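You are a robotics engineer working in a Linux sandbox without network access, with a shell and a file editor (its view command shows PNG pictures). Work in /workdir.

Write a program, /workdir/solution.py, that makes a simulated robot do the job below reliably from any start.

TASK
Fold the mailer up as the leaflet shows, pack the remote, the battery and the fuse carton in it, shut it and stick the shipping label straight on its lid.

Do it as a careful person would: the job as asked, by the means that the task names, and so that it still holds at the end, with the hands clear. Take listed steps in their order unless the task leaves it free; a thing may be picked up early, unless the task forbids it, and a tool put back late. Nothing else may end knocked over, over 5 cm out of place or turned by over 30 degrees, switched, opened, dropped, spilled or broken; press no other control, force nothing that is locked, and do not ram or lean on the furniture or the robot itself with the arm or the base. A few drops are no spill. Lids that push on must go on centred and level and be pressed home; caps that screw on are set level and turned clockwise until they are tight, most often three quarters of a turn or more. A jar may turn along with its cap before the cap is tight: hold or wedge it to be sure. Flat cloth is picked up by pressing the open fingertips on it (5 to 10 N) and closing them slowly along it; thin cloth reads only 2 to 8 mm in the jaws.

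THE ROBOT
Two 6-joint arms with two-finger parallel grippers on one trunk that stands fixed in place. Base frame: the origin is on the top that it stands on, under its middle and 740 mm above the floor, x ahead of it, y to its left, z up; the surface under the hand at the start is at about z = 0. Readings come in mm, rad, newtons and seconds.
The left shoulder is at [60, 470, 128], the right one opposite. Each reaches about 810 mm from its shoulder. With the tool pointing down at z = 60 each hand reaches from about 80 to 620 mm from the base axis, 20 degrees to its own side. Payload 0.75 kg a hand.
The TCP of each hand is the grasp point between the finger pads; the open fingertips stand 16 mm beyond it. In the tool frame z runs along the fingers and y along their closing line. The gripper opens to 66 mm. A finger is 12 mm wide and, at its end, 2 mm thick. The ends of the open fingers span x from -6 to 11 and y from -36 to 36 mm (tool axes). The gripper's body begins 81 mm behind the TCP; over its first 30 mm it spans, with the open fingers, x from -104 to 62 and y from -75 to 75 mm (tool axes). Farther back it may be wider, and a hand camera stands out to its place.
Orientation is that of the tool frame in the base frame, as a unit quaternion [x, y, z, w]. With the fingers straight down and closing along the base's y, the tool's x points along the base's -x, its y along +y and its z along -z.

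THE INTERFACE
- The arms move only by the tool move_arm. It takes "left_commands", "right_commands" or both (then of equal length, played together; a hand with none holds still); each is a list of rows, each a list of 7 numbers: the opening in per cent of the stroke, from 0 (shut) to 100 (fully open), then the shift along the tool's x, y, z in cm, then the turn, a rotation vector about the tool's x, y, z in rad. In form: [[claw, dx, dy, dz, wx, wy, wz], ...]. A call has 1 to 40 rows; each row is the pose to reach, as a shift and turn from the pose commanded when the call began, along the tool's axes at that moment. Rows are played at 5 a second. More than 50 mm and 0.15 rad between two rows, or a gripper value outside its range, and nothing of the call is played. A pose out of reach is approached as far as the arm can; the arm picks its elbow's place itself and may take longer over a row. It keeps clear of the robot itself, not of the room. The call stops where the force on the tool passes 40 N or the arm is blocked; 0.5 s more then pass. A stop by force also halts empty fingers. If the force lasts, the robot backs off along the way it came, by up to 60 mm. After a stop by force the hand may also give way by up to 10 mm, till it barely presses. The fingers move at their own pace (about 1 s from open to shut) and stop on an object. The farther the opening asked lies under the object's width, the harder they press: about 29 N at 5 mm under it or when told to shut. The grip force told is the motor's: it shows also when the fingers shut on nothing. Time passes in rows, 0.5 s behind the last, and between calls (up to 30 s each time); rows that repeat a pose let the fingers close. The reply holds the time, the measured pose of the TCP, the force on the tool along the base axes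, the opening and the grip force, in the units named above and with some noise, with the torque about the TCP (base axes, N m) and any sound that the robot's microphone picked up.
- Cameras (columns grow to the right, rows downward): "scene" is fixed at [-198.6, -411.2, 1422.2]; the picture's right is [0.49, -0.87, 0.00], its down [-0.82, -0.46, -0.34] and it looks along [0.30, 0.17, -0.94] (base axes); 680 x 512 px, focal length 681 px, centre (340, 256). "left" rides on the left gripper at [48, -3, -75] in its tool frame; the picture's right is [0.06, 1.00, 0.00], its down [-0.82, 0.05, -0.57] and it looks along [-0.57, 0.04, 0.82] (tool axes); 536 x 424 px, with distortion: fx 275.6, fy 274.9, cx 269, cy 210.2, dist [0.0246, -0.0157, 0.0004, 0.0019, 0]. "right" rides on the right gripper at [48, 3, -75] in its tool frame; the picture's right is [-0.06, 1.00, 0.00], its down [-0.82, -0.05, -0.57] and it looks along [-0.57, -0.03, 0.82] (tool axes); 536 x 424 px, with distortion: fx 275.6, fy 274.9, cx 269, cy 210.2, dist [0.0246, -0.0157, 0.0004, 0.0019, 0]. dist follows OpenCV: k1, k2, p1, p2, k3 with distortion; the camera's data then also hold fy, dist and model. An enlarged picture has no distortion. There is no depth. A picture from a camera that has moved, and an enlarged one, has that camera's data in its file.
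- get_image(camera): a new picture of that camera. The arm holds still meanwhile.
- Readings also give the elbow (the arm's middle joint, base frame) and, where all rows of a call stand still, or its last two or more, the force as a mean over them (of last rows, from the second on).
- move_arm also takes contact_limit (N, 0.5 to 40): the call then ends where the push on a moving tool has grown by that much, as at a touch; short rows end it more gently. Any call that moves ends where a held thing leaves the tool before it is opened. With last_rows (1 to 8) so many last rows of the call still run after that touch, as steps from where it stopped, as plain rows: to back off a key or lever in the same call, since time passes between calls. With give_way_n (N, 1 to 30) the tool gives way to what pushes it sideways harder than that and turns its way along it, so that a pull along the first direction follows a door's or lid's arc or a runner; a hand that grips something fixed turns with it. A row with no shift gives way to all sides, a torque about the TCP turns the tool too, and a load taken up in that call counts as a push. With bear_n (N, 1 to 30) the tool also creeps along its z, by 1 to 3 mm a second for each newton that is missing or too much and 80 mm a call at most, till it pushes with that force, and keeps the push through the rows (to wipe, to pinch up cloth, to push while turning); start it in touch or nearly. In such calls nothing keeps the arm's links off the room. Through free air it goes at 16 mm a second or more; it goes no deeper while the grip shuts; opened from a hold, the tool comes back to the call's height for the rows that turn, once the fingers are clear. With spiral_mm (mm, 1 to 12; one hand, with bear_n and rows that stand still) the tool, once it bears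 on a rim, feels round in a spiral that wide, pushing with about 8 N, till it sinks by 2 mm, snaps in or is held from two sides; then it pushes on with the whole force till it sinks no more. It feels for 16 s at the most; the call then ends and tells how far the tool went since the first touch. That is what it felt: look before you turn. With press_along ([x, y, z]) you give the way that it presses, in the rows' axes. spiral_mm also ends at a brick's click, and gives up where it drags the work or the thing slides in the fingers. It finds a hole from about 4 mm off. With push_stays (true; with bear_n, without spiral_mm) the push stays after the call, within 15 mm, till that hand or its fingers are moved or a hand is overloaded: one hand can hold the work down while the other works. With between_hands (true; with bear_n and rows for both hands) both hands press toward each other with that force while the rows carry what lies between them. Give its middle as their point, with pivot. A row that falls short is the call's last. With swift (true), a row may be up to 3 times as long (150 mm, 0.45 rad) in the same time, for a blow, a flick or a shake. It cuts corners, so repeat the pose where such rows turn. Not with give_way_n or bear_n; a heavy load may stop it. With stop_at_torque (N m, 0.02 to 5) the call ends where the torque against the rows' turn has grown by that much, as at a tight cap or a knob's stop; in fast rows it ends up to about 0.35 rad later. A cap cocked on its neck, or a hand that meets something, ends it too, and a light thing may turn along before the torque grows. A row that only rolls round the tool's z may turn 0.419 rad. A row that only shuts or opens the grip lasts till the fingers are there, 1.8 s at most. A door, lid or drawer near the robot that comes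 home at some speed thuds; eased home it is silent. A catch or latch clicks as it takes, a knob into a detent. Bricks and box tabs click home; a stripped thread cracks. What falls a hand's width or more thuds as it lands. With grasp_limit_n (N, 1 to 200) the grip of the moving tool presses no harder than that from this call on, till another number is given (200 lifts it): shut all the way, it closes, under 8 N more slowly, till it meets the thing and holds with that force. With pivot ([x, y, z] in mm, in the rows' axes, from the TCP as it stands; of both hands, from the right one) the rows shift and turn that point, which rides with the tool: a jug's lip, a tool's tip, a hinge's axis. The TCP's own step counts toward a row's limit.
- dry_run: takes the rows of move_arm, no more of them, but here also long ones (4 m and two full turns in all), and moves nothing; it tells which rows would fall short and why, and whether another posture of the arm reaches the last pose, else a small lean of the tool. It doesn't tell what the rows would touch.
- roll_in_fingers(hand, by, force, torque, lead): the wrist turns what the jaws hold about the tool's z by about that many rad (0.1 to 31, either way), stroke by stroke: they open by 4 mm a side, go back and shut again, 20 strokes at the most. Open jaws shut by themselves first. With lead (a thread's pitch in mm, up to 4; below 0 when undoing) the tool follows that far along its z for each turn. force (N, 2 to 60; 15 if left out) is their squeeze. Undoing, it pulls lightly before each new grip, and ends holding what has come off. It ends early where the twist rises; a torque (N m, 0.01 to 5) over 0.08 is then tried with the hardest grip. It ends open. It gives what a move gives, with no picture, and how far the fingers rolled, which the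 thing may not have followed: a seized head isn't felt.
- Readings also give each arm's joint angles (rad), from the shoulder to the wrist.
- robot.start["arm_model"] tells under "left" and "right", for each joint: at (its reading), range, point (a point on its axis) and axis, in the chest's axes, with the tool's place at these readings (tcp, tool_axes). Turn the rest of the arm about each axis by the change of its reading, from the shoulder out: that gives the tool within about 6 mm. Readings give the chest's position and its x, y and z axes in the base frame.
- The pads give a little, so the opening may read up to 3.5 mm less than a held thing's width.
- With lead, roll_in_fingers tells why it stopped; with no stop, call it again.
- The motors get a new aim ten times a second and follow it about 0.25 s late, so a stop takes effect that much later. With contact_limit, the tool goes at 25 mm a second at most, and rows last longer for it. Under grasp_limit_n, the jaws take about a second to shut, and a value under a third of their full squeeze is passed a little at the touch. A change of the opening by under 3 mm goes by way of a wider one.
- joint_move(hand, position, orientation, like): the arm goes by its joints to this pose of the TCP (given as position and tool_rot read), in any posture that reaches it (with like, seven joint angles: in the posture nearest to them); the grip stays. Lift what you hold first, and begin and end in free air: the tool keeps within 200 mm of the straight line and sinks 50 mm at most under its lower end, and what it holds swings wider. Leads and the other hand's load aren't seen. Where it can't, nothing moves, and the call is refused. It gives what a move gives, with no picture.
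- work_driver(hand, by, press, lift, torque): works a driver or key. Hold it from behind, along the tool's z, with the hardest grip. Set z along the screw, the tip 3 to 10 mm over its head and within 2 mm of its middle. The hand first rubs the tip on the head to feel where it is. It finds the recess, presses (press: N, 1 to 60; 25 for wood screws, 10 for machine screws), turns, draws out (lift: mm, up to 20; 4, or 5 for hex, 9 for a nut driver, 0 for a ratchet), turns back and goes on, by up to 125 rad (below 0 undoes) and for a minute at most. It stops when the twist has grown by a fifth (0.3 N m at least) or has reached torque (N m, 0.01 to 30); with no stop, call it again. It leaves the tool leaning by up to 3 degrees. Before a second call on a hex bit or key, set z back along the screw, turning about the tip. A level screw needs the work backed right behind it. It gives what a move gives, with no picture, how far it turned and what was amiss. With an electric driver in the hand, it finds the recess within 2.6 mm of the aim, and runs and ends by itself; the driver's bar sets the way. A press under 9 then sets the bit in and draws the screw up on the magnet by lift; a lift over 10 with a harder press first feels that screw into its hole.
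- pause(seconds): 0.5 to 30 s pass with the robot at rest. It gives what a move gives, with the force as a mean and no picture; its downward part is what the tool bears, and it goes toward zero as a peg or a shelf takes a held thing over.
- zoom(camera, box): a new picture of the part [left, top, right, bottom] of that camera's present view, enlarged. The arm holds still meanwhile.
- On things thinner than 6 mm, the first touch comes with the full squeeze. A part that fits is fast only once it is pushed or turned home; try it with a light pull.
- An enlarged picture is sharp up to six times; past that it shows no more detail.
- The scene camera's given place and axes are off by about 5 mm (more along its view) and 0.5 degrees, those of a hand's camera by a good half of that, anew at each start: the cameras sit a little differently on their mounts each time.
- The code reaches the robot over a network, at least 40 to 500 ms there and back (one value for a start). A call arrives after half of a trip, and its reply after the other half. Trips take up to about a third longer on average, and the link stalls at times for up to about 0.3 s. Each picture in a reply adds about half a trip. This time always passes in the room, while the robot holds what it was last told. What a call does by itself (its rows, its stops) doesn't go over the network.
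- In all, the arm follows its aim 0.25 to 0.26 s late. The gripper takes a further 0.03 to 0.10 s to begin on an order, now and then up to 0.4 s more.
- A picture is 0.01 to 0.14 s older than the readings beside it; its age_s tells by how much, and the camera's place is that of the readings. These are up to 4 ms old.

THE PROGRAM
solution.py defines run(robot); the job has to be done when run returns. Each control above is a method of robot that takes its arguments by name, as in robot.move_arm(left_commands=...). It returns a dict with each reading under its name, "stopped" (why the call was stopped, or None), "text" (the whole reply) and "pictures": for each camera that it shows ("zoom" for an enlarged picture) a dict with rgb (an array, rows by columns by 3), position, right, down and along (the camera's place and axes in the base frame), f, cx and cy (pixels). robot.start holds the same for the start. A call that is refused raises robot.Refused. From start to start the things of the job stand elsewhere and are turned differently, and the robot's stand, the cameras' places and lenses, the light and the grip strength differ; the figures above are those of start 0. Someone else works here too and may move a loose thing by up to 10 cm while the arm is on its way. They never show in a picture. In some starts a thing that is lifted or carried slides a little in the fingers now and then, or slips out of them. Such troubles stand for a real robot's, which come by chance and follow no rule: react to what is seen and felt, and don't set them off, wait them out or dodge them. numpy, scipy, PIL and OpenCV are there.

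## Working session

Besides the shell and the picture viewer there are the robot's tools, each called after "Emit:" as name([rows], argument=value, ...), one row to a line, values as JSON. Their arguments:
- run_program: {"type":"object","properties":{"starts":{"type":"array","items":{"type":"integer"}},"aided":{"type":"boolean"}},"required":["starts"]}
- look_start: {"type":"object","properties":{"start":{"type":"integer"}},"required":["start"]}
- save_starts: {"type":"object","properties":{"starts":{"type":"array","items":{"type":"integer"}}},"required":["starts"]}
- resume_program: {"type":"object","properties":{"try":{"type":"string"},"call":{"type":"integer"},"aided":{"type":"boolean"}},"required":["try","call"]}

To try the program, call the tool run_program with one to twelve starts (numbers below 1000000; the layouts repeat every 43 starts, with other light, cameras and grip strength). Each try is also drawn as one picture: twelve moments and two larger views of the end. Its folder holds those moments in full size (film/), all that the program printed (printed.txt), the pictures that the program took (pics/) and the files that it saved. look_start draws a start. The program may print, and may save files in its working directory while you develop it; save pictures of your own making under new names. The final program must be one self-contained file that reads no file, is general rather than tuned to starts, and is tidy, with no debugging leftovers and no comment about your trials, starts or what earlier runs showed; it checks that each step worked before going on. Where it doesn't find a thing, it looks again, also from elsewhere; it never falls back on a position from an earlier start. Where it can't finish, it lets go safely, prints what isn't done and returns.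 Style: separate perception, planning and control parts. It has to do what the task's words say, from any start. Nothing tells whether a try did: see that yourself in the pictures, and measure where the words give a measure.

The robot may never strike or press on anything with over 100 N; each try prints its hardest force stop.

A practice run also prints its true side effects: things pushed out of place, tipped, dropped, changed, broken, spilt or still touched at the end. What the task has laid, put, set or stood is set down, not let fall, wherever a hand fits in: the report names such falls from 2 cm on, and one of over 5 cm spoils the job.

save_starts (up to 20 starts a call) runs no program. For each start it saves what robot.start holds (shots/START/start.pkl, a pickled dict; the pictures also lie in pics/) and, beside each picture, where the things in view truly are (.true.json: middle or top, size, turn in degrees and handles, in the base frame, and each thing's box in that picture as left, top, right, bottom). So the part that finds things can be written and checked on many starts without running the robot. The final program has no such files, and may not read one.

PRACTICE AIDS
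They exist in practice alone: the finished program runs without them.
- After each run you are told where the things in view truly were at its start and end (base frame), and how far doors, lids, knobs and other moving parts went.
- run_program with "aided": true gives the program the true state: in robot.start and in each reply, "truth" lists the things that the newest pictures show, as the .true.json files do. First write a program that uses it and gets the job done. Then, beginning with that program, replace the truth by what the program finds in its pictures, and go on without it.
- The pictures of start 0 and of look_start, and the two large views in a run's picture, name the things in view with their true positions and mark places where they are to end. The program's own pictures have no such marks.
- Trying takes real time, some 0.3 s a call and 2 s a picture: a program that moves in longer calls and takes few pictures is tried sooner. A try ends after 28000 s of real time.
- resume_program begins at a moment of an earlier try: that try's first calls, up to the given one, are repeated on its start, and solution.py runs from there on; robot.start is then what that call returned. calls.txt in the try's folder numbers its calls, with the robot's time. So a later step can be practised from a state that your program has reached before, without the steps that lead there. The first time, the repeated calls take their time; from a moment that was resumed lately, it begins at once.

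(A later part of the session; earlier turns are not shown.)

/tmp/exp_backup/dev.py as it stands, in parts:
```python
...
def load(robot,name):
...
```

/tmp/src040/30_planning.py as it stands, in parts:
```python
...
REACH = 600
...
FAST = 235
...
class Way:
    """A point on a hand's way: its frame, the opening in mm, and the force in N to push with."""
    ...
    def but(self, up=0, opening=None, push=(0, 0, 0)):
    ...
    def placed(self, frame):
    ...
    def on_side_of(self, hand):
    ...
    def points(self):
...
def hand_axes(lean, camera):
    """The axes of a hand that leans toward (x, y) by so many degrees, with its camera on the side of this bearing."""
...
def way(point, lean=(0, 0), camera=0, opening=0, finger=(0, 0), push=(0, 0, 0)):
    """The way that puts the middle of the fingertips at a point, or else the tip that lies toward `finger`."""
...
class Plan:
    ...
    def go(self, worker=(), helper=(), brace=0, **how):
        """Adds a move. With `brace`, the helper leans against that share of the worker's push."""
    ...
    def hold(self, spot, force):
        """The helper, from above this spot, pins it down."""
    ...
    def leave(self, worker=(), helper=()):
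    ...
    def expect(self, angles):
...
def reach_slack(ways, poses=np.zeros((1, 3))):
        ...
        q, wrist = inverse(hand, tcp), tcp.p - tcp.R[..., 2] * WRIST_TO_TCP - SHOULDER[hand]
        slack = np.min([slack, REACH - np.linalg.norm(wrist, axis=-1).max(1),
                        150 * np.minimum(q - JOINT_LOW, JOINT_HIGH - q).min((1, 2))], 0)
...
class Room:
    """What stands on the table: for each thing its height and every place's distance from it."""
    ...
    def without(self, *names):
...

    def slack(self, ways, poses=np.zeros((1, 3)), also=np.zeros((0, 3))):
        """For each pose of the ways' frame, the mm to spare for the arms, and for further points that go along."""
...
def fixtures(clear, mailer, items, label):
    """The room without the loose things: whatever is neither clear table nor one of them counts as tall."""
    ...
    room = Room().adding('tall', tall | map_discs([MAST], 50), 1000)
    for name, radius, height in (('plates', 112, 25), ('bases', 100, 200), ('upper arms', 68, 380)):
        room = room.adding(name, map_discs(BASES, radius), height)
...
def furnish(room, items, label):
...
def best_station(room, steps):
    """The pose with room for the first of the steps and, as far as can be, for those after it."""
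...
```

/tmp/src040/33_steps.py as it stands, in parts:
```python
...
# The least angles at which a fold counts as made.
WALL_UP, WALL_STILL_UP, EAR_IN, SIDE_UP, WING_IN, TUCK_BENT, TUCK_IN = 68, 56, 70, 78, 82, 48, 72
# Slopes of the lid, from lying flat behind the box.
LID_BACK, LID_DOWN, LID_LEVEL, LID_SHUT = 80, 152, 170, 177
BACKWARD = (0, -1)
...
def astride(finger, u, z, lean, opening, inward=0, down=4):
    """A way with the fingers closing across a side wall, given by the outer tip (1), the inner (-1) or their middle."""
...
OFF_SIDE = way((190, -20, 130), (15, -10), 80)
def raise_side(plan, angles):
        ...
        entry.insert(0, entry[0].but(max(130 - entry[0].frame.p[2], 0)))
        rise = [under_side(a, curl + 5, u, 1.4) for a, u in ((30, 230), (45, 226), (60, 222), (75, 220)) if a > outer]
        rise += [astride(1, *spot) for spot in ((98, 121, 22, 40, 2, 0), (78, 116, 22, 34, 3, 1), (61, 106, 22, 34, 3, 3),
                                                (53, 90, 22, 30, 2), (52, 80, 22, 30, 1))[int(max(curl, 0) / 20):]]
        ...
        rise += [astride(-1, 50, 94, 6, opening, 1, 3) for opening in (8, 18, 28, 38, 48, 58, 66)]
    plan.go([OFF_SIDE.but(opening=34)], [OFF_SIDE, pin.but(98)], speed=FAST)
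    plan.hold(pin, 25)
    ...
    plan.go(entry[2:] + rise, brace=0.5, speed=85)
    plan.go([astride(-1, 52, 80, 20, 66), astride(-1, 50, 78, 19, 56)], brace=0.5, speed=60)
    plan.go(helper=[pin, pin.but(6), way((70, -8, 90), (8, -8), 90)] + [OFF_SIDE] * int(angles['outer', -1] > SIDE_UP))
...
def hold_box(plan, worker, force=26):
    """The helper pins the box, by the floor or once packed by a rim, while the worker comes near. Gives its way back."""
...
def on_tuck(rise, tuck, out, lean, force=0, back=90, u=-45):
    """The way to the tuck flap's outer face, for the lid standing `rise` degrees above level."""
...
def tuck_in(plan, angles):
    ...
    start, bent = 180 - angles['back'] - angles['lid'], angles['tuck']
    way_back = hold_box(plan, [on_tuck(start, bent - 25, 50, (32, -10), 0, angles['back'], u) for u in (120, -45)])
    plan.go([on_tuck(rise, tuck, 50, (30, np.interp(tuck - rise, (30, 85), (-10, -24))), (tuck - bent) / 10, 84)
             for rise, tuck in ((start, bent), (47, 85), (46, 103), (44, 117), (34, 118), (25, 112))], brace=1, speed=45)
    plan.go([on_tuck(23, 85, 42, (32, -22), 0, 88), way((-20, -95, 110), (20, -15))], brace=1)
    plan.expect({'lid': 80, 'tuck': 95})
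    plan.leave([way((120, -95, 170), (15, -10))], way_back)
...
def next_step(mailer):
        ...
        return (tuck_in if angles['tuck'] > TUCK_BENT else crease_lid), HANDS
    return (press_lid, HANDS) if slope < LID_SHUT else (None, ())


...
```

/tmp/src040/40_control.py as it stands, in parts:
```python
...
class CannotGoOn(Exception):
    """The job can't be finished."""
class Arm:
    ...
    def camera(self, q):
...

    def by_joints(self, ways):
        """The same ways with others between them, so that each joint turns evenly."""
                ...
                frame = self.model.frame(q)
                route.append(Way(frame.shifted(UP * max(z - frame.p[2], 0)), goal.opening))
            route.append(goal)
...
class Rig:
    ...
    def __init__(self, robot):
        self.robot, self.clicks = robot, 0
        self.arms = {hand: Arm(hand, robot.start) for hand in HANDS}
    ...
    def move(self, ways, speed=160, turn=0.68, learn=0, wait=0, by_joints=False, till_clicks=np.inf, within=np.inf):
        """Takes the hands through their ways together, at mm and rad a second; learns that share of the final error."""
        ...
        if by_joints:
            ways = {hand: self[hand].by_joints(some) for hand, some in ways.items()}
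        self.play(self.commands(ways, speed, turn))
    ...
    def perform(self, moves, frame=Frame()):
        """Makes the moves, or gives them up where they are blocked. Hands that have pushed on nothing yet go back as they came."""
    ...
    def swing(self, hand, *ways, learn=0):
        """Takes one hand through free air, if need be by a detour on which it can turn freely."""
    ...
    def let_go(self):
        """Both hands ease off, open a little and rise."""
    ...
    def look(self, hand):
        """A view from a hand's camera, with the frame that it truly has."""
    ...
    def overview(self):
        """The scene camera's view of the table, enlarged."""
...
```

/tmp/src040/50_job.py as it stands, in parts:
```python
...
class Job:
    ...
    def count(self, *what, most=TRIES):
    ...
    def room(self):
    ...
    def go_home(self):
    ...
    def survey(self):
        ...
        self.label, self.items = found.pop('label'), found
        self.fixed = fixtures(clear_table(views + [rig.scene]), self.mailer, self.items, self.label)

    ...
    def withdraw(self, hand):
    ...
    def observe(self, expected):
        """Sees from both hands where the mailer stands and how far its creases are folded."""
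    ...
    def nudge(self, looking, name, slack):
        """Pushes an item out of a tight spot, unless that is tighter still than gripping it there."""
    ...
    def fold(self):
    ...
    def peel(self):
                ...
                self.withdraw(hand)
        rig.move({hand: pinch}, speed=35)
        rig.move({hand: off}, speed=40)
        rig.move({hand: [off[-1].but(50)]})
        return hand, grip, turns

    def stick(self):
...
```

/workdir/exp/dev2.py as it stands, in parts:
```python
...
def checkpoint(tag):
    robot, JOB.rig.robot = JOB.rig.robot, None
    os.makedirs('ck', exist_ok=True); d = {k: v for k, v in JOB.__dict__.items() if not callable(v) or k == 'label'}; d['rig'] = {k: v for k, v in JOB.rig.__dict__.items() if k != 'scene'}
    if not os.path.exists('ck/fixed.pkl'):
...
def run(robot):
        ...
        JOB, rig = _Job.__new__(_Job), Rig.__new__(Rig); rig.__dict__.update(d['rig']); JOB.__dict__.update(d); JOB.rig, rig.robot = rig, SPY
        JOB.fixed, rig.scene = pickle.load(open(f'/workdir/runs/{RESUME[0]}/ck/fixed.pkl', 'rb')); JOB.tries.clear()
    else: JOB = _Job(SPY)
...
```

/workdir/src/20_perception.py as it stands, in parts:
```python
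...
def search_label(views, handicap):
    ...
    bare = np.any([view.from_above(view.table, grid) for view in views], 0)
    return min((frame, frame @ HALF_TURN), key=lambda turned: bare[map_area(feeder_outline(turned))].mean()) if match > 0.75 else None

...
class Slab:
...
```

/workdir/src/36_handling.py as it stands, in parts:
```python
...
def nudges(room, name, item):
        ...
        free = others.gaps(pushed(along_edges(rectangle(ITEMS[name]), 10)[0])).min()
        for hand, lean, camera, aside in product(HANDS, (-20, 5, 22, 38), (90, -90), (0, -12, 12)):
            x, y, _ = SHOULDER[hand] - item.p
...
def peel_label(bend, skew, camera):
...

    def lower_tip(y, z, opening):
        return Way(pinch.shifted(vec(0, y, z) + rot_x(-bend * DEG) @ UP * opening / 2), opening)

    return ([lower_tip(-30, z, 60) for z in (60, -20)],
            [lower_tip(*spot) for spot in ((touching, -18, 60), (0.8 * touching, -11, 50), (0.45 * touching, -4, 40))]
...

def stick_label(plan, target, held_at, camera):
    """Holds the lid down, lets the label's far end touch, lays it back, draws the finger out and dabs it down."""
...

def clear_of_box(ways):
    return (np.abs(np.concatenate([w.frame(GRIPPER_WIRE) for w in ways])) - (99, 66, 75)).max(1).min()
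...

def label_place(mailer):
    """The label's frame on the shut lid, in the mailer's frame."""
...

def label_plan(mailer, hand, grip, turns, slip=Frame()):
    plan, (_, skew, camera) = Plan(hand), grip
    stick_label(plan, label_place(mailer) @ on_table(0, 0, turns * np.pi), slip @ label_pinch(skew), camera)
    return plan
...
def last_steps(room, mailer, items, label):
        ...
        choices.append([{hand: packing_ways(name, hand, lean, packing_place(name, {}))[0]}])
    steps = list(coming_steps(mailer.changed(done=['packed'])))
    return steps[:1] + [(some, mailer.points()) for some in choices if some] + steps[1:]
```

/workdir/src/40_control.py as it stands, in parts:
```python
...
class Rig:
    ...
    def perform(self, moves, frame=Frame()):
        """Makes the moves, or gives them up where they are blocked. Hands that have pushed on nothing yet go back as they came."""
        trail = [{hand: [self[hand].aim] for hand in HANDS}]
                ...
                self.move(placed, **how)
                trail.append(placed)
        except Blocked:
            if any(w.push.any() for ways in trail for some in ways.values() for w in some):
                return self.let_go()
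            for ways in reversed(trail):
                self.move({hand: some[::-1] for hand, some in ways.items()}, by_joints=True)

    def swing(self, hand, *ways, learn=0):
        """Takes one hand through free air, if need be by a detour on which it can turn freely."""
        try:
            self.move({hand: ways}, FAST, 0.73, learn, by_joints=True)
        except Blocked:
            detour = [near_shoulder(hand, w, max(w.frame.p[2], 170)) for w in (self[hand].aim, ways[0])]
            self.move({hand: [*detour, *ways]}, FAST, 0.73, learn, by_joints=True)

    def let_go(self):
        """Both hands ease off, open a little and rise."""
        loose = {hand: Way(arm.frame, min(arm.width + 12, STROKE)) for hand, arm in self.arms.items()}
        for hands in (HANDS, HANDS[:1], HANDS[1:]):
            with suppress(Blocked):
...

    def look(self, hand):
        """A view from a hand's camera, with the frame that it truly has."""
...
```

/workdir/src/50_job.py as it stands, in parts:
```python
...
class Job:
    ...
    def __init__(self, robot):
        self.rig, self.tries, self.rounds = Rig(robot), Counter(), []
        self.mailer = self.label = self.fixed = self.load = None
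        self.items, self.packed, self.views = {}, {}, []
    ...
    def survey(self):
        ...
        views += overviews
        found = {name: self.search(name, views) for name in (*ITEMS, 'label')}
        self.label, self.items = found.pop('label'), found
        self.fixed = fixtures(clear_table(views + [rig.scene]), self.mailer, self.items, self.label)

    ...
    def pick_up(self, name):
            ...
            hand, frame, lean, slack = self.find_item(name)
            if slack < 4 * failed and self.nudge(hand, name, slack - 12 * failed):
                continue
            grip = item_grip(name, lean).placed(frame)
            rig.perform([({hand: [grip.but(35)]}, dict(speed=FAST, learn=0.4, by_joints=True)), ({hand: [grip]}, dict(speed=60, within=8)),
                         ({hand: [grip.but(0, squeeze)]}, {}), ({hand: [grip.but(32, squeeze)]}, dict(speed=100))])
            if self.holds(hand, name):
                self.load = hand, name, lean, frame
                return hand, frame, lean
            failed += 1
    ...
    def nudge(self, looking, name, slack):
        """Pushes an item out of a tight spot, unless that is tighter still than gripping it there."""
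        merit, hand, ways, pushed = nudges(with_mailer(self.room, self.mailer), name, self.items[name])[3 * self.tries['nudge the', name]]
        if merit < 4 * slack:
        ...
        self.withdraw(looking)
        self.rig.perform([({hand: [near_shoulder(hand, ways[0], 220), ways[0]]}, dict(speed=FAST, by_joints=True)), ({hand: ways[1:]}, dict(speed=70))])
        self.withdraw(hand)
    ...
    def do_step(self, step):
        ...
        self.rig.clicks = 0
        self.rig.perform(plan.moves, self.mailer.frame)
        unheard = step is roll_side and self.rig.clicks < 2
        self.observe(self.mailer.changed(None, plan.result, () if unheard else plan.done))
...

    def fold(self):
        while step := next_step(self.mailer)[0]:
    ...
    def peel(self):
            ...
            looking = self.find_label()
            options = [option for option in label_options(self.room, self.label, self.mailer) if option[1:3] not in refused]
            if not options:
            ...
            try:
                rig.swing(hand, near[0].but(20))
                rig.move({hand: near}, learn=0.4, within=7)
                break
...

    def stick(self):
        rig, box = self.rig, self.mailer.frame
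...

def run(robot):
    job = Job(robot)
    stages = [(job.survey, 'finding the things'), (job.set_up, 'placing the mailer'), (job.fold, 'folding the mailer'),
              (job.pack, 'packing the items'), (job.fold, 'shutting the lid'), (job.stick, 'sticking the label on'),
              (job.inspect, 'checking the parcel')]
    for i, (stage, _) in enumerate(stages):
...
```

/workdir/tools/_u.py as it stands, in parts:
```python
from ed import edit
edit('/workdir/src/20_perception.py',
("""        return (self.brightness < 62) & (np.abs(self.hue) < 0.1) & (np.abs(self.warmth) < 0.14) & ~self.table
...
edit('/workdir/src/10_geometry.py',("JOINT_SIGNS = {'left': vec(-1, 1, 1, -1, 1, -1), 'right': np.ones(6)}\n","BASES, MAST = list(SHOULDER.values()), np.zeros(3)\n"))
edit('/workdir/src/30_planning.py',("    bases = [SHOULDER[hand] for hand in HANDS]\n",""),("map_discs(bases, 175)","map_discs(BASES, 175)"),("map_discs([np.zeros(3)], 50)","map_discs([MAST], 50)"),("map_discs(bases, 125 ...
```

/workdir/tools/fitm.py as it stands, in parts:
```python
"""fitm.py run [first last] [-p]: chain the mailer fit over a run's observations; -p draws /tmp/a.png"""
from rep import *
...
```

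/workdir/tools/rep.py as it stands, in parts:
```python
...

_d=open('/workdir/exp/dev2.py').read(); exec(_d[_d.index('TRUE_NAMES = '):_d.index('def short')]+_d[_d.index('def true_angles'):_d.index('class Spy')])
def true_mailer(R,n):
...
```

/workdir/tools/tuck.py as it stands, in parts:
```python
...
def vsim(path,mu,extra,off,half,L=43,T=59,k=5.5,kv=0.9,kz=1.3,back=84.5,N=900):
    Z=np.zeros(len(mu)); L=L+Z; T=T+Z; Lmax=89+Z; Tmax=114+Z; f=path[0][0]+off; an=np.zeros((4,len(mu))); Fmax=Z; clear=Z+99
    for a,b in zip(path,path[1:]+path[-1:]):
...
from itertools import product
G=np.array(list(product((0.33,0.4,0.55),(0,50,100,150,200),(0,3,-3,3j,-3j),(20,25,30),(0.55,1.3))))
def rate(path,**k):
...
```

```bash
cd /workdir; sed -i 's/Lmax=89+Z/Lmax=80+Z/; s/(0.33,0.4,0.55),(0,50,100,150,200)/(0.32,0.38,0.5),(-25,0,25,50,90)/' tools/tuck.py; tools/py.sh <<'E'
from tuck import *
print(rate(old()))
for st in ([(47,85,50,2.5),(46,103,50,4.3),(43,112,50,5),(34,110,50,5),(25,104,50,5),(20,100,48,5)],
 [(46,85,50,2.5),(43,103,50,4.3),(39,111,50,5),(32,108,50,5),(25,102,50,5),(19,98,48,5)],
 [(44,85,50,2.5),(40,103,50,4.3),(36,110,50,5),(30,106,50,5),(24,101,50,5),(19,98,48,5)],
 [(46,85,46,2.5),(44,103,46,4.5),(41,112,46,5.5),(33,109,46,5.5),(25,103,48,5.5),(19,98,48,5)],
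 [(46,85,46,2.5),(44,103,46,4.5),(41,112,46,5.5),(33,107,46,5),(25,100,48,4.5),(19,96,48,4)],
 ): print(rate(mk(st)))
E
```

```text
 93  63  20   0   0 | 100  93  67  10   0 | 100 100 100 100  40  F 7/24 clear 3 L 67
100 100 100  60   0 | 100 100 100 100   0 | 100 100 100 100 100  F 6/23 clear 5 L 72
100 100 100  60   0 | 100 100 100 100   0 | 100 100 100 100 100  F 6/23 clear 4 L 73
100 100 100  70   0 | 100 100 100 100  10 | 100 100 100 100 100  F 6/23 clear 3 L 73
100 100 100  40   0 | 100 100 100 100   0 | 100 100 100 100 100  F 7/24 clear 4 L 74
100 100 100  80   0 | 100 100 100 100   0 | 100 100 100 100 100  F 7/24 clear 4 L 74
```

```bash
cd /workdir; tools/py.sh <<'E'
from tuck import *
for st in ([(46,85,50,2.5),(43,103,50,4.3),(39,111,50,5),(31,107,50,5),(22,101,48,5)],[(46,85,49,2.5),(43,103,49,4.3),(39,111,49,5.1),(31,107,49,4.7),(22,101,49,4.1)]):
  p=mk(st); print(rate(p)); p[-2]=spot(23,85,40,0,88,-22); print(rate(p))
from ed import edit
edit('src/33_steps.py',
("    way_back = hold_box(plan, [on_tuck(start, bent - 25","    plan.expect({'lid': 80",'''    way_back = hold_box(plan, [on_tuck(start, bent - 25, 49, (32, -10), 0, angles['back'], u) for u in (120, -62)], 30)
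    # Only friction draws the lid down, so the flap is kept slanted; it is pushed close to the pin, or the box would turn.
    plan.go([on_tuck(rise, tuck, 49, (30, np.interp(tuck - rise, (30, 85), (-10, -24))), max(tuck - bent, 0) / 10, 84, -62)
             for rise, tuck in ((start, bent), (46, 85), (43, 103), (39, 111), (31, 107), (22, 101))], brace=0.7, speed=45)
    plan.go([on_tuck(23, 85, 41, (32, -22), 0, 88, -62), way((-30, -95, 110), (20, -15))], brace=0.7)
'''))
E
```

```text
100 100 100  70   0 | 100 100 100 100   0 | 100 100 100 100 100  F 6/23 clear 3 L 71
100 100 100  20   0 | 100 100 100 100   0 | 100 100 100 100 100  F 6/18 clear 3 L 71
100 100 100  70   0 | 100 100 100 100   0 | 100 100 100 100 100  F 6/19 clear 4 L 72
100 100 100  30   0 | 100 100 100 100   0 | 100 100 100 100 100  F 6/22 clear 4 L 71
```

```bash
cd /workdir; tools/py.sh <<'E'
from ed import edit
edit('src/33_steps.py',
("on_tuck(23, 85, 41,","on_tuck(23, 85, 42,"),
("LID_BACK, LID_DOWN, LID_LEVEL, LID_SHUT = 80, 152, 170, 177","LID_BACK, LID_DOWN, LID_LEVEL, LID_SHUT = 80, 146, 170, 177"),
("78, 82, 48, 72\n","78, 82, 48, 76\n"),
("((30, 230), (45, 226), (60, 222), (75, 220))","((30, 229), (45, 224), (60, 220), (75, 218))"),
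("        rise += [astride(1, *spot) for spot in ((98, 121","    plan.go([OFF_SIDE.but(opening=34)]",'''        rise += [astride(1, *spot) for spot in ((98, 119, 22, 40, 2, 0), (79, 114, 22, 34, 3, 1), (63, 104, 22, 34, 3, 3),
                                                (55, 89, 22, 30, 2), (54, 80, 22, 30, 1))[int(max(curl, 0) / 20):]]
        # The inner finger takes over from the outer one, near enough to the crease for that to reach round the wall.
        rise += [astride(1, 54, 80, 21, opening, 1) for opening in (20, 10, 2)] + [astride(-1, 51, 84, 10, 2, 1)]
        rise += [astride(-1, 51, 93, 6, opening, 1, 3) for opening in (2, 9, 18, 28, 38, 48, 58, 66)]
'''),
("astride(-1, 50, 78, 19, 56)], brace=0.5, speed=60)","astride(-1, 50, 78, 19, 56)], brace=0.5, speed=60, within=12)"),
("    return (press_lid, HANDS) if slope < LID_SHUT else (None, ())\n","""    if slope < LID_SHUT:
        return press_lid, HANDS
    return (press_label, HANDS) if 'label laid' in mailer.done and 'label pressed' not in mailer.done else (None, ())
"""))
edit('src/30_planning.py',
("        slack = np.min([slack, REACH","        q = np.unwrap(q, axis=1)\n        slack = np.min([slack, REACH"),
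("(('plates', 112, 25), ('bases', 100, 200), ('upper arms', 68, 380))","(('plates', 117, 25), ('bases', 108, 140), ('shoulders', 96, 200), ('upper arms', 68, 380))"))
edit('src/36_handling.py',
("product(HANDS, (-20, 5, 22, 38), (90, -90), (0, -12, 12))","product(HANDS, (-36, -20, 5, 22, 38), (90, 0, -90), (0, -12, 12))"),
("    def lower_tip(y, z, opening):\n        return Way(pinch.shifted(vec(0, y, z)","    def lower_tip(y, z, opening, x=0):\n        return Way(pinch.shifted(vec(x, y, z)"),
("    return ([lower_tip(-30, z, 60) for z in (60, -20)],","    before, aside = (-16, 34 * np.sign(skew)) if abs(skew) > 50 else (-30, 0)\n    return ([lower_tip(before, z, 60, aside) for z in (60, -20)],"),
("def stick_label(plan","def clear_of_box",'''OFF_LID = way((200, 0, 150), (25, 5), -90)


def label_place(angles):
    """The label's frame on the shut lid, in the mailer's frame."""
    return Frame(panel_frame('lid', angles)(LABEL_SPOT))


def hold_lid(plan, target, worker, crossing=False):
    """The helper holds the lid down beside the label's place, while the worker comes near. Gives its way back."""
    pin = way((68, target.p[1] + 28 * crossing, target.p[2] - 1), (28, 36) if crossing else (40, 16), -90)
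    plan.go(worker, [OFF_LID, pin.but(30)])
    plan.hold(pin, 14)
    return [pin, pin.but(30), OFF_LID]


def lay_label(plan, target, held_at, camera):
    """Lets the label's far end touch the lid, lays it back, and peels the finger off its glue."""
    free, sideways = LABEL[1] / 2 - held_at.p[1], (target @ held_at).R[0, 1]

    def lower_tip(z, ahead, slope, opening=0):
        # The label bends only across its length, however it is held.
        R = rot_x(-slope) @ held_at.R @ hand_axes((0, -90), camera)
        z = max(z, 6 - min(np.concatenate(both_fingers(FINGER[:8], 0)) @ R[2]))
        point = held_at.p * (1, 1, 0) + (0, z * np.tan(first / 2) + ahead, z) + rot_x(-slope) @ UP * opening / 2
        return Way(target @ Frame(point, R), opening).on_side_of(plan.hand)

    first, laid, last = (vec(48, 48, 56) + vec(14, 32, 36) * sideways ** 2) * DEG
    touching = free * np.sin(first)
    way_back = hold_lid(plan, target, [lower_tip(free + 45, -25, first)], sideways * SIDE[plan.hand] > 0.2)
    plan.go([lower_tip(touching + 10, -5, first)], learn=0.4)
    plan.go([lower_tip(touching, 0, first), lower_tip(0.6 * touching, 1.5, first), lower_tip(0, 4, laid)], speed=40)
    plan.go([lower_tip(0, 4, slope, opening) for slope, opening in ((laid, 8), (laid, 16), (last, 24))]
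            + [lower_tip(9, -38, last, 24), lower_tip(38, -60, last, 24)], speed=40)
    plan.go([lower_tip(70, -80, last, 24), lower_tip(130, -110, first, 24)])
    plan.go(helper=way_back, speed=FAST)


def press_label(plan, angles):
    """Dabs the label down all over."""
    def dab(u, v, up=0, force=0):
        return way(target((u, v, up)) * (SIDE[plan.hand], 1, 1), (20, 0), 90, push=-UP * force)

    target = label_place(angles)
    way_back = hold_lid(plan, target, [OFF_SIDE.but(20), dab(0, 30, 60)])
    plan.go([dab(0, 30, 12)], learn=0.3)
    plan.go([dab(u, v, *how) for v, u in product(np.linspace(34, -34, 8), (-15, 15))
             for how in ((7, 0), (0, 0), (-1, 7), (-1, 7), (7, 0))], speed=150)
    plan.done.add('label pressed')
    plan.leave([dab(15, -34, 50), OFF_SIDE.but(20)], way_back)


'''),
("def label_place(mailer):","def label_plan",""),
("    stick_label(plan, label_place(mailer) @","    lay_label(plan, label_place(mailer.angles) @"))
edit('src/40_control.py',
('''        """Makes the moves, or gives them up where they are blocked. Hands that have pushed on nothing yet go back as they came."""''',
 '''        """Makes the moves and tells whether all were made. Blocked hands that have pushed on nothing yet go back as they came."""'''),
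("                trail.append(placed)\n","    def swing(self",'''                trail.append(placed)
            return True
        except Blocked:
            if any(w.push.any() for ways in trail for some in ways.values() for w in some):
                self.let_go()
                return False
        for ways in reversed(trail):
            self.move({hand: some[::-1] for hand, some in ways.items()}, by_joints=True)
        return False

    def has_room(self, hand, ways):
        """Whether the robot would let a hand go through these ways, and a little nearer to its body still."""
        arm = self[hand]
        route = arm.by_joints([near_shoulder(hand, ways[0], 220)])[::-2][::-1]
        route += [w.placed(Frame(4 * unit((SHOULDER[hand] - w.frame.p) * (1, 1, 0)))) for w in ways]
        rows = arm.rows([Way(forward(hand, arm.model.angles(w.frame)), w.opening) for w in route])
        return "robot's body" not in self.robot.dry_run(**{hand + '_commands': rows})['text']

'''),
('''        """Both hands ease off, open a little and rise."""''',"    def look(self",'''        """Both hands ease off, open a little and rise; one by one and away from their shoulders, if that is refused."""
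        def rising(hand, out):
            here = Way(self[hand].frame, min(self[hand].width + 12, STROKE))
            clear = here.placed(Frame(out * unit((here.frame.p - SHOULDER[hand]) * (1, 1, 0)))).but(out)
            return [clear] * 3 + [clear.but(max(170 - clear.frame.p[2], 0))]

        try:
            self.move({hand: rising(hand, 0) for hand in HANDS}, 80)
        except Blocked:
            for hand in HANDS:
                with suppress(Blocked):
                    self.move({hand: rising(hand, 20)}, 80)

'''))
edit('src/20_perception.py',("if match > 0.75 else","if match > 0.77 else"))
edit('src/50_job.py',
("self.fixed = self.load = None","self.fixed = self.load = self.pinch = None"),
("""        found = {name: self.search(name, views) for name in (*ITEMS, 'label')}
        self.label, self.items = found.pop('label'), found
""","""        self.items = {name: self.search(name, views) for name in ITEMS}
        self.label = self.search('label', views + [rig.scene])
"""),
("""            if slack < 4 * failed and self.nudge(hand, name, slack - 12 * failed):
                continue
            grip = item_grip(name, lean).placed(frame)
""","""            grip = item_grip(name, lean).placed(frame)
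            if not rig.has_room(hand, [grip.but(35), grip]):
                slack = -np.inf
            if slack < 4 * failed and self.nudge(hand, name, slack - 12 * failed):
                continue
"""),
("        merit, hand, ways, pushed = nudges(","        self.rig.perform([({hand: [near_shoulder",'''        options = nudges(with_mailer(self.room, self.mailer), name, self.items[name])[3 * self.tries['nudge the', name]:]
        if options[0][0] < 4 * slack:
            return False
        self.count('nudge the', name, most=6)
        self.withdraw(looking)
        _, hand, ways, pushed = next((option for option in options[:40] if self.rig.has_room(*option[1:3])), options[0])
'''),
("""        self.rig.perform(plan.moves, self.mailer.frame)
        unheard =""","    def fold(self)","""        made = self.rig.perform(plan.moves, self.mailer.frame)
        unheard = step is roll_side and self.rig.clicks < 2
        self.observe(self.mailer.changed(None, plan.result, plan.done if made and not unheard else ()))
        if unheard and self.mailer.angles['outer', SIDE[plan.hand]] > SIDE_UP and was_up:
            self.mailer = self.mailer.changed(None, plan.result, plan.done)

"""),
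("            options = [option for option in label_options","            try:\n                rig.swing(hand, near[0]",'''            for _, hand, grip, turns in label_options(self.room, self.label, self.mailer):
                near, pinch, off = ([w.placed(self.label) for w in ways] for ways in peel_label(*grip))
                if (hand, grip) not in refused and rig.has_room(hand, near + pinch + off):
                    break
            else:
                raise CannotGoOn('no hand can get at the label')
            if hand != looking:
                self.withdraw(looking)
'''),
("    def stick(self):","def run(robot)",'''    def label_slip(self, hand, grip):
        """Shows the hand to the other's camera. Gives how the label has slipped in the fingers, or None if it isn't seen."""
        rig, box = self.rig, self.mailer.frame
        shown, expected = show_label(hand, *grip[1:])
        rig.swing(hand, shown.but(20).placed(box), shown.placed(box))
        expected = rig[hand].frame @ shown.frame.inverse() @ expected
        seen = SLABS['label'].fit(rig.look(OTHER[hand]), expected, (12, 6, 3))
        return seen and seen.inverse() @ expected

    def label_on_lid(self):
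        """The label's frame on the lid, as seen from where it should be, or None."""
        target = self.mailer.frame @ label_place(self.mailer.angles)
        found = next(filter(None, (SLABS['label'].fit(view, target, (14, 7, 3)) for view in self.views)), None)
        return found and target.inverse() @ found

    def stick(self):
        """Lays the label on the lid; again and lower, if it clings to the finger."""
        while not self.label_on_lid():
            hand, grip, turns = self.pinch = self.pinch or self.peel()
            slip, laid = self.label_slip(hand, grip), self.tries['lay the label',]
            if not slip:
                lying = search_thing([self.rig.overview()], 'label', self.label.p)
                if lying and np.linalg.norm(lying.p - self.label.p) < 30:
                    self.pinch = None
                    self.go_home()
                    continue
                if laid:
                    break
            self.count('lay the label')
            plan, box = label_plan(self.mailer, hand, grip, turns, slip or Frame()), self.mailer.frame.shifted(-1.5 * laid * UP)
            self.rig.swing(hand, plan.ways()[hand][0].but(30).placed(box))
            self.rig.perform(plan.moves, box)
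            self.observe(self.mailer)
        self.go_home()
        self.mailer.done.add('label laid')

    def inspect(self):
        label = self.label_on_lid()
        if not label or abs(label.yaw) > 5 * DEG:
            raise CannotGoOn('the label is not seen to lie straight on the lid')


'''),
("""(job.stick, 'sticking the label on'),
              (job.inspect,""","""(job.stick, 'sticking the label on'),
              (job.fold, 'pressing the label down'), (job.inspect,"""))
E
cat tools/dry.py; cat tools/dryall.sh; cat tools/devtest.py
```

```text
"""plays src on a perfect robot with true things; reports moves, clearances and joint limits.  dry.py [-v] starts"""
import sys,os,pickle,time,glob,json,traceback,numpy as np
V='-v' in sys.argv
src=''.join(open(f).read() for f in sorted(glob.glob('/workdir/src/*.py'))); exec(compile(src,'solution.py','exec')); LINES=src.splitlines()
np.set_printoptions(precision=0,suppress=True,linewidth=200)
def truth(n):
    T={}
    for f in sorted(glob.glob(f'/workdir/shots/{n}/pics/*.true.json')):
        d=json.load(open(f))
        for t in (d if isinstance(d,list) else d['things']): T[t['name']]=t
    return T
class Solid:
    def __init__(s,c,step=14): s.faces=np.unique(ConvexHull(c).equations.round(4),axis=0); s.points=wire(np.array(c,float),step)
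    def gap(s,p): return (p@s.faces[:,:3].T+s.faces[:,3]).max(1).min()
GS=[Solid(g) for g in GRIPPER]; FS={s:Solid(FINGER*(1,s,1)) for s in(1,-1)}
PS={n:Solid([(u,v,z) for u,v in p[3] for z in(0,CARD)],8) for n,p in PANELS.items()}
def parts(w): return [(w.frame,s) for s in GS]+[(w.frame@Frame((0,s*w.opening/2,0)),f) for s,f in FS.items()]
def gapb(A,B):
    g=[]
    for a,b in((A,B),(B,A)):
        p=np.concatenate([f(s.points) for f,s in a]); g+=[s.gap(f.local(p)) for f,s in b]
    return min(g)
class Fake:
    class Refused(Exception): pass
    def __init__(s,n): s.start=pickle.load(open(f'/workdir/shots/{n}/start.pkl','rb')); s.t=0; s.n=0
    def move_arm(s,**k):
        s.t+=len(k['left_commands'])/5+.8; s.n+=1; r=dict(s.start); r['stopped']=None; r['text']='time_s'; r['heard']='click, click'
        for h in HANDS:
            a=job.rig[h]; F=forward(h,a.wanted); r[h+'_position']=F.p; r[h+'_tool_rot']=Rotation.from_matrix(F.R).as_quat(); r[h+'_width']=a.aim.opening+2
        return r
trace=[]; oc=Arm.command
def command(a,w): r=oc(a,w); trace.append((a.hand,w,a.wanted)); return r
Arm.command=command
om=Rig.move; moving=set()
def move(rig,ways,*a,**k):
    trace.clear(); om(rig,ways,*a,**k); o=''
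    if not trace: return
    P={h:[(w,q) for hh,w,q in trace if hh==h] for h in HANDS}
    g=min([gapb(parts(a),parts(b)) for (a,_),(b,_) in list(zip(*P.values()))[::-2] if np.linalg.norm(a.frame.p-b.frame.p)<330]+[99])
    if g<(15 if V else 6): o+=f' HANDS {g:.0f}'
    for h in ways:
        Q=np.array([q for _,q in P[h]])
        for j in range(6):
            if Q[:,j].min()<[-3,-1.75,.3,-3,.17,-3][j] or Q[:,j].max()>JOINT_HIGH[j]+.03: o+=f' {h[0]}q{j} {Q[:,j].min():.2f}..{Q[:,j].max():.2f}'
        if len(Q)>1 and np.abs(np.diff(Q,axis=0)).max()>.6: o+=f' {h[0]}jump {np.abs(np.diff(Q,axis=0)).max():.2f}'
        pts=np.concatenate([w.points() for w,_ in P[h]])
        for n in('tall','bases','feeder','upper arms'):
            g=ROOM.only(n).gaps(pts).min()
            if g<4 and not(n=='feeder' and stage=='stick'): o+=f' {h[0]}:{n} {g:.0f}'
        m=job.mailer
        for n in PANELS:
            c=n; mv=False
            while c: mv|=c in moving; c=PANELS[c][0]
            fr=panel_frame(n,m.angles)
            if mv or np.allclose(fr.R,np.eye(3)) or (moving and not V): continue
            if PS[n].gap((m.frame@fr).local(pts))>25: continue
            g=min(gapb(parts(w),[(m.frame@fr,PS[n])]) for w,_ in P[h])
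            if g<(3 if V else 0): o+=f' {h[0]}:{n} {g:.0f}'
    if o:
        f=[f for f in traceback.extract_stack() if f.filename=='solution.py'][-1]
        print('   !',WHERE[0] if f.name=='perform' else f.name+': '+LINES[f.lineno-1].strip()[:45],'->',o)
Rig.move=move; WHERE=['']; TAG={}
og=Plan.go
def go(p,*a,**k):
    og(p,*a,**k); f=sys._getframe(1)
    while f.f_code.co_name in('hold','leave'): f=f.f_back
    TAG[id(p.moves[-1][0])]=(p,f.f_code.co_name+': '+LINES[f.f_lineno-1].strip()[:50])
Plan.go=go; op=Rig.perform
def perform(rig,moves,frame=Frame()):
    for mv in moves:
        p,WHERE[0]=TAG.get(id(mv[0]),(None,'slide')); moving.clear()
        moving.update(['x']+[k for k,v in p.result.items() if abs(v-job.mailer.angles[k])>20] if p else ['floor']); op(rig,[mv],frame)
    moving.clear(); LOG.append(WHERE[0].split(':')[0][:9]+(f'({p.hand[0]}{job.room.slack(p.ways(),pose_of(job.mailer.frame)[None])[0]:.0f})' if p else ''))
Rig.perform=perform
fit_mailer=lambda v,e,b:(e,0); Rig.look=lambda *a:None; Job.calibrate=lambda *a:None
find_in_box=lambda *a:None; SLABS['label'].fit=lambda v,f,r:f
def find_thing(v,n,near): return job.label if n=='label' else job.items[n]
def spy(name,fmt):
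    f=globals()[name]
    def g(*a,**k):
        t=time.time(); r=f(*a,**k); LOG.append(fmt(r,*a)+(f'[{time.time()-t:.1f}s]' if V else '')); return r
    globals()[name]=g
spy('best_station',lambda r,*a:f'STATION{r*(1,1,1/DEG)}'); spy('parking_place',lambda r,*a:f'PARK {a[1][:3]}{r.p[:2]}')
spy('label_options',lambda r,*a:f'LABEL {r[0][0]:.0f}{r[0][1:]}' if r else 'NOLABEL'); spy('cage',lambda r,ro,p:f'cage{r[0]}/{len(p)-1}')
spy('slide_path',lambda r,ro,m,g:f'path{ro.without(*ITEMS).gaps(carried(m.points(),r[2:])).min():.0f}')
for n in map(int,[a for a in sys.argv[1:] if a!='-v']):
    fake=Fake(n); job=Job(fake); T=truth(n); F=lambda k,z=0:on_table(*T[k]['centre'][:2],T[k]['yaw']*DEG,z); LOG=[]; TAG.clear()
    job.mailer=Mailer(F('mailer')); job.items={k:F(k) for k in ITEMS}; job.label=F('shipping label',75)
    g=map_grid(0); v=job.rig.scene; tab=clear_table([v])
    ys,xs=np.nonzero(cv2.morphologyEx(tab.astype('u1'),cv2.MORPH_OPEN,np.ones((5,5)))); clear=cv2.fillConvexPoly(np.zeros(MAP_SHAPE,'u1'),cv2.convexHull(np.c_[xs,ys].astype('i4')),1)>0
    if n not in(5,37): clear|=(g[...,0]>-80)&(g[...,0]<690)&(abs(g[...,1])<560)
    if 'leaflet' in T: clear&=~map_area(F('leaflet')(rectangle(T['leaflet']['size'])))
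    else:
        w=cv2.morphologyEx((v.from_above((v.brightness>105)&~v.table&~v.card,g)&((g[...,0]>440)|(g[...,0]<0))).astype('u1'),cv2.MORPH_CLOSE,np.ones((25,25)))>0; clear&=~w
    job.fixed=fixtures(clear,job.mailer,job.items,job.label); ROOM=job.room
    try:
        for stage in('set_up','fold','pack','fold','stick','inspect'): getattr(job,stage)()
    except (CannotGoOn,Blocked) as e: LOG.append('FAIL '+str(e))
    print(n,' '.join(LOG).replace('.]',']').replace('. ',' '),f't={fake.t:.0f} calls={fake.n}',flush=True)
#!/bin/bash
cd /workdir; (timeout 1500 python3 tools/dry.py $(seq 0 2 42) > /tmp/d0.txt 2>&1 & timeout 1500 python3 tools/dry.py $(seq 1 2 42) > /tmp/d1.txt 2>&1; wait)
grep -hv '^   !' /tmp/d0.txt /tmp/d1.txt | sort -n | python3 -c "
import sys,re
for l in sys.stdin:
    if not l[0].isdigit(): print(l.rstrip()); continue
    print(l.split()[0],*re.findall(r'path-\d+|cage\S+|\w+\([lr]-\d+\)|FAIL.*',l),'tows',l.count('slide')-l.count('cage'),'park',l.count('PARK'),re.sub(r\"[' ]|ight|eft\",'',(re.findall(r'LABEL.*?\d\)(?= )',l)+[''])[0][5:]),end=' | ')
"
"""runs the dev build against a replayed survey followed by a perfect fake robot, to catch crashes"""
import rep,sys,os,numpy as np
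os.makedirs('/tmp/t_start22',exist_ok=True); os.chdir('/tmp/t_start22')
G={'__name__':'solution'}; exec(compile(open('/workdir/solution.py').read(),'/workdir/solution.py','exec'),G)
class R(rep.Replay):
    def next(s,name):
        if s.i+1<len(s.log): s.i+=1; return s.reply(s.i)
        r=dict(s.reply({'move_arm':14,'get_image':9,'zoom':4}[name])); r['pictures']={**r['pictures'],**s.reply(10)['pictures']}; J=G['JOB']
        for h in('left','right'):
            a=J.rig[h]; F=G['forward'](h,a.wanted); r[h+'_position']=F.p; r[h+'_tool_rot']=G['Rotation'].from_matrix(F.R).as_quat(); r[h+'_width']=a.aim.opening+2
        return r
G['_real_fit']=lambda v,e,b:(e,0)
G['search_thing_']=G['search_thing']
G['find_thing']=lambda v,n,near:G['JOB'].label if n=='label' else G['JOB'].items[n]
G['run'](R('032_start22'))
```

```bash
cd /workdir; tools/py.sh <<'E'
from ed import edit
edit('src/36_handling.py',("mailer.changed(done=['packed'])","mailer.changed(done=['packed', 'label laid'])"))
edit('src/50_job.py',
("""draws it off the feeder. Gives the hand, its grip and the half turns to make.\"\"\"""","""draws it off the feeder.\"\"\""""),
("        rig.move({hand: pinch}, speed=35)\n","        self.pinch = hand, grip, turns\n        rig.move({hand: pinch}, speed=35)\n"),
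("        rig.move({hand: [off[-1].but(50)]})\n        return hand, grip, turns\n","        rig.move({hand: [off[-1].but(50)]})\n"),
("            hand, grip, turns = self.pinch = self.pinch or self.peel()\n","            if not self.pinch:\n                self.peel()\n            hand, grip, turns = self.pinch\n"))
edit('tools/dry.py',
("trace=[]; oc=","Fake.dry_run=lambda s,**k:{'text':''} if max(map(len,k.values()))<=40 else 1/0\ntrace=[]; oc="),
("if p else ''))\nRig.perform","if p else '')); return True\nRig.perform"),
("SLABS['label'].fit=lambda v,f,r:f","SLABS['label'].fit=lambda v,f,r:f if r[0]==12 or job.tries['lay the label',] else None"),
("'stick','inspect')","'stick','fold','inspect')"),("('tall','bases','feeder'","('tall','plates','bases','shoulders','feeder'"),
("spy('slide_path'","spy('nudges',lambda r,ro,n,i:f'NUDGE{r[0][0]:.0f}'); spy('slide_path'"))
edit('tools/dryall.sh',("path-\\d+|","path-\\d+|NUDGE\\S+|"))
E
(python3 tools/dry.py 0 13 > /tmp/o1 2>&1 & python3 tools/dry.py 17 37 > /tmp/o2 2>&1; wait); cat /tmp/o1 /tmp/o2 | grep -v "raise_\|fold_ears\|roll_side\|break_side\|pull_up\|latch" | cut -c1-900
```

```text
   ! slide ->  l:plates -0
   ! swing: self.move({hand: ways}, FAST, 0.73, learn, by ->  r:tall -46
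   ! go_home: self.rig.move({hand: [HOME.on_side_of(hand).p ->  HANDS -30 lq5 0.48..2.98 rq4 1.68..2.19 r:tall -2
   ! slide ->  HANDS -29
   ! slide ->  rq5 -3.11..3.14 rjump 6.25
   ! fold_wing: plan.go([behind(start - 25, out=90), behind(start  ->  l:tall -4
   ! peel: rig.move({hand: near}, learn=0.4, within=7) ->  lq5 2.80..3.02
   ! peel: rig.move({hand: pinch}, speed=35) ->  lq5 2.91..2.99
   ! press_label: plan.go([dab(u, v, *how) for v, u in product(np.li ->  HANDS -2
```

```bash
cd /workdir; cat /tmp/o1 /tmp/o2 | grep -v "^   ! \(raise_\|fold_ears\|roll_side\|break_side\|pull_up\|latch\)" | sed 's/raise_fro.*roll_side/../' | cut -c1-700; cat tools/drysum.py
```

```text
0 STATION[300  60 -83] path10 cage22/31 slide PARK rem[284 421] slide PARK fus[396 394] slide path91 cage16/16 slide ..(r13) fold_wing(l23) STATION[285  15 -97] path171 slide fold_wing(r15) lean_lid(r41) LABEL 4('right', (50, -65, 0), 1) STATION[285   0 -90] slide slide slide crease_li(r12) tuck_in(l33) press_lid(r75) LABEL 4('right', (50, -65, 0), 1) lay_label(r65) press_lab(r84) t=809 calls=292
   ! slide ->  l:plates -0
13 STATION[300  60 -69] path3 cage16/16 slide PARK rem[467 372] slide ..(r19) fold_wing(l10) STATION[285   0 -90] path115 slide fold_wing(r15) lean_lid(l33) LABEL 14('right', (60, 0, 180), 0) STATION[315  30 -83] path65 slide slide NUDGE22 slide slide slide crease_li(l32) tuck_in(l44) press_lid(r50) LABEL 14('right', (60, 0, 0), 0) lay_label(r20) press_lab(r47) t=835 calls=311
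   ! swing: self.move({hand: ways}, FAST, 0.73, learn, by ->  r:tall -46
17 STATION[300  60 -83] path86 cage12/12 slide PARK rem[494 332] slide ..(r13) fold_wing(l23) fold_wing(r6) lean_lid(l23) LABEL 6('right', (50, 65, 180), 0) STATION[300   0 -83] path188 slide slide slide slide crease_li(l31) tuck_in(l44) press_lid(r67) LABEL 6('right', (50, 65, 180), 0) lay_label(r45) press_lab(r70) t=760 calls=272
   ! go_home: self.rig.move({hand: [HOME.on_side_of(hand).p ->  HANDS -30 lq5 0.48..2.98 rq4 1.68..2.19 r:tall -2
   ! slide ->  HANDS -29
   ! slide ->  rq5 -3.11..3.14 rjump 6.25
   ! fold_wing: plan.go([behind(start - 25, out=90), behind(start  ->  l:tall -4
   ! peel: rig.move({hand: near}, learn=0.4, within=7) ->  lq5 2.80..3.02
   ! peel: rig.move({hand: pinch}, speed=35) ->  lq5 2.91..2.99
   ! press_label: plan.go([dab(u, v, *how) for v, u in product(np.li ->  HANDS -2
37 STATION[ 300 -105  -90] path-64 cage6/47 slide PARK rem[ 597 -295] slide PARK fus[ 342 -494] slide path-35 cage-1/43 STATION[ 300 -105  -90] path-35 cage-1/43 ..(r11) STATION[ 240 -135  -76] path118 slide fold_wing(l-16) STATION[270 -45 -90] path123 slide fold_wing(r16) lean_lid(l16) LABEL 14('left', (60, 0, 0), 0) STATION[255 -45 -83] slide slide slide STATION[255 -45 -83] path137 slide crease_li(r16) tuck_in(r19) press_lid(l44) LABEL -10('left', (60, 0, 180), 0) lay_label(l-8) press_lab(l44) t=897 calls=326
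import re,sys,collections
C=collections.defaultdict(list)
for f in sys.argv[1:]:
    cur=[]
    for l in open(f):
        if l.startswith('   !'): cur.append(l)
        else:
            n=l.split()[0]
            for w in cur:
                where,what=w[5:].rsplit('->',1)
                for k,v in re.findall(r"(HANDS|[lr]q\d|[lr]jump|[lr]:\([^)]*\)|[lr]:\w+) (\S+)",what):
                    C[(where[:48].strip(),re.sub(r"^[lr]:?|, -?1|[(')]",'',k))].append((n,v))
            cur=[]
for k,v in sorted(C.items(),key=lambda kv:-len(kv[1])):
    v=[x for x in v if x[0] not in '1 5 16 18 24 26 37 39 40'.split()] if 'all' not in __import__('os').environ else v
    if v: print(len(v),k[0],'|',k[1],' '.join(f'{a}:{b}' for a,b in v[:3]))
```

```bash
cd /workdir; tools/py.sh <<'E'
from ed import edit
edit('src/30_planning.py',
("    def slack(self, ways, poses","""    def cleared(self, way):
        \"\"\"The way, shifted no more than it takes to keep the hand off things.\"\"\"
        if self.gaps(way.points()).min() > self.MARGIN:
            return way
        shifts = corners(np.arange(-75, 76, 15), np.arange(-75, 76, 15), [0])
        gaps = np.minimum(self.gaps(way.points() + shifts[:, None]).min(1), self.MARGIN)
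        return way.placed(Frame(shifts[np.argmax(gaps - np.linalg.norm(shifts, axis=1) / 2)]))

    def slack(self, ways, poses"""))
edit('src/40_control.py',
("    def by_joints(self, ways):","    def by_joints(self, ways, room):"),
("route.append(Way(frame.shifted(UP * max(z - frame.p[2], 0)), goal.opening))","route.append(room.cleared(Way(frame.shifted(UP * max(z - frame.p[2], 0)), goal.opening)))"),
("self[hand].by_joints(some)","self[hand].by_joints(some, self.room)"),
("arm.by_joints([near_shoulder(hand, ways[0], 220)])","arm.by_joints([near_shoulder(hand, ways[0], 220)], self.room)"),
("self.robot, self.clicks = robot, 0","self.robot, self.clicks, self.room = robot, 0, Room()"))
edit('src/50_job.py',("        self.fixed = fixtures(","        self.fixed = rig.room = fixtures("))
edit('tools/dry.py',("job.fixed=fixtures","job.fixed=job.rig.room=fixtures"))
edit('exp/dev2.py',("if k != 'scene'}","if k not in ('scene', 'room')}"),("JOB.tries.clear()","JOB.tries.clear(); rig.room = JOB.fixed; JOB.__dict__.setdefault('pinch', None)"))
E
tools/py.sh <<'E'
from lay import *
tiles=[]
for run in ('040_start209','040_start177'):
    d=ck(run); fixed=pickle.load(open(f'/workdir/runs/{run}/ck/fixed.pkl','rb'))[0]; room=furnish(fixed,d['items'],d['label'])
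    im=np.zeros((*MAP_SHAPE,3))+60
    for n,(h,D) in room.things.items(): im[D<=0]=(200,0,0) if n=='tall' else (255,255,255) if n=='feeder' else (0,0,200) if n in ITEMS else (130,130,130)
    im[map_area(d['label'](rectangle(LABEL)))]=(255,255,0)
    im[map_discs(d['mailer'].frame(d['mailer'].points()),4)]=(200,150,50); tiles.append(im.transpose(1,0,2)[::-1,::-1])
    fx=room.without(*ITEMS); m=d['mailer'].changed(None,{**BOX,'lid':-16,'tuck':0}); m.done.discard('packed')
    st=best_station(fx,last_steps(fx,m,d['items'],d['label'])); print(run,fpose(d['label']),st*(1,1,1/DEG))
    shut=m.changed(on_table(*st),{'lid':97,'tuck':82}); print([(round(o[0]),*o[1:]) for o in label_options(fx,d['label'],shut)][:4])
save('/tmp/a.png',tiles,2,1.5)
E
head -24 runs/040_start209/out.txt | cut -c1-110
```

```text
040_start209 (44,192,145.0) [255. -75. -90.]
[(-13, 'left', (60, 0, 180), 0), (-14, 'left', (50, 65, 180), 1), (-18, 'left', (75, 0, 180), 0), (-21, 'left', (35, 65, 180), 1)]
040_start177 (45,273,166.2) [285. -45. -97.]
[(2, 'left', (50, -65, 0), 0), (-11, 'left', (35, -65, 0), 0), (-19, 'left', (50, -65, 180), 0), (-19, 'left', (35, -65, 180), 0)]
calib 5 / 10 (181,-180,143.9) gauge (-6,4,-0.0)
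survey rem err(-2,3,2.0) bat err(-1,1,8.0) fus err(1,-0,-6.0) lab err(-3,-0,5.0)
@17 set_up
  slide to [240. -75. -83.]
  #21 saw remote err(-2,0,0.4)
  #23 saw remote err(-4,1,0.3)
  park remote (636,-302,-31.7)
  #34 saw fuse carton err(5,2,0.6)
  #36 saw fuse carton err(5,2,0.8)
  park fuse carton (299,-500,126.8)
   >> 49 ['stopped in row 3 (right hand): the force on the tool passed its limit at 40 N (the readings are fro
  #53 105s (181,-180,142.8) d(6,33,8.9) F-3 T-27 rR31 iR41 oL-3 beL-5 wL-4 ERR(2,2,0.0) beL-5
  #61 130s (268,-165,-176.6) d(-12,97,-34.9) L18 T-43 rR1 iR2 wR-13 wL-11 ERR(1,0,-0.0) L18 T-43 wR-13 wL-11
  #64 145s (266,-164,-176.7) d(1,-0,-0.1) T1 iR-29 beL-2 wL0 ERR(2,0,-0.1) 
  #66 saw fuse carton err(4,6,-0.2)
  #68 saw fuse carton err(5,7,0.4)
  park fuse carton (300,-564,120.4)
  #85 194s (234,-117,-119.5) d(20,6,-6.5) L-1 rR2 iR2
  #93 222s (231,-74,-81.7) d(-2,-9,1.3) iR-1
calib 8 / 8 (233,-72,-81.8) gauge (5,3,-0.2)
@105 raise_front
  by right slack 5
  #119 271s (236,-71,-82.7) d(-1,3,-0.9) F86 feR-8 feL-9
@119 raise_back
```

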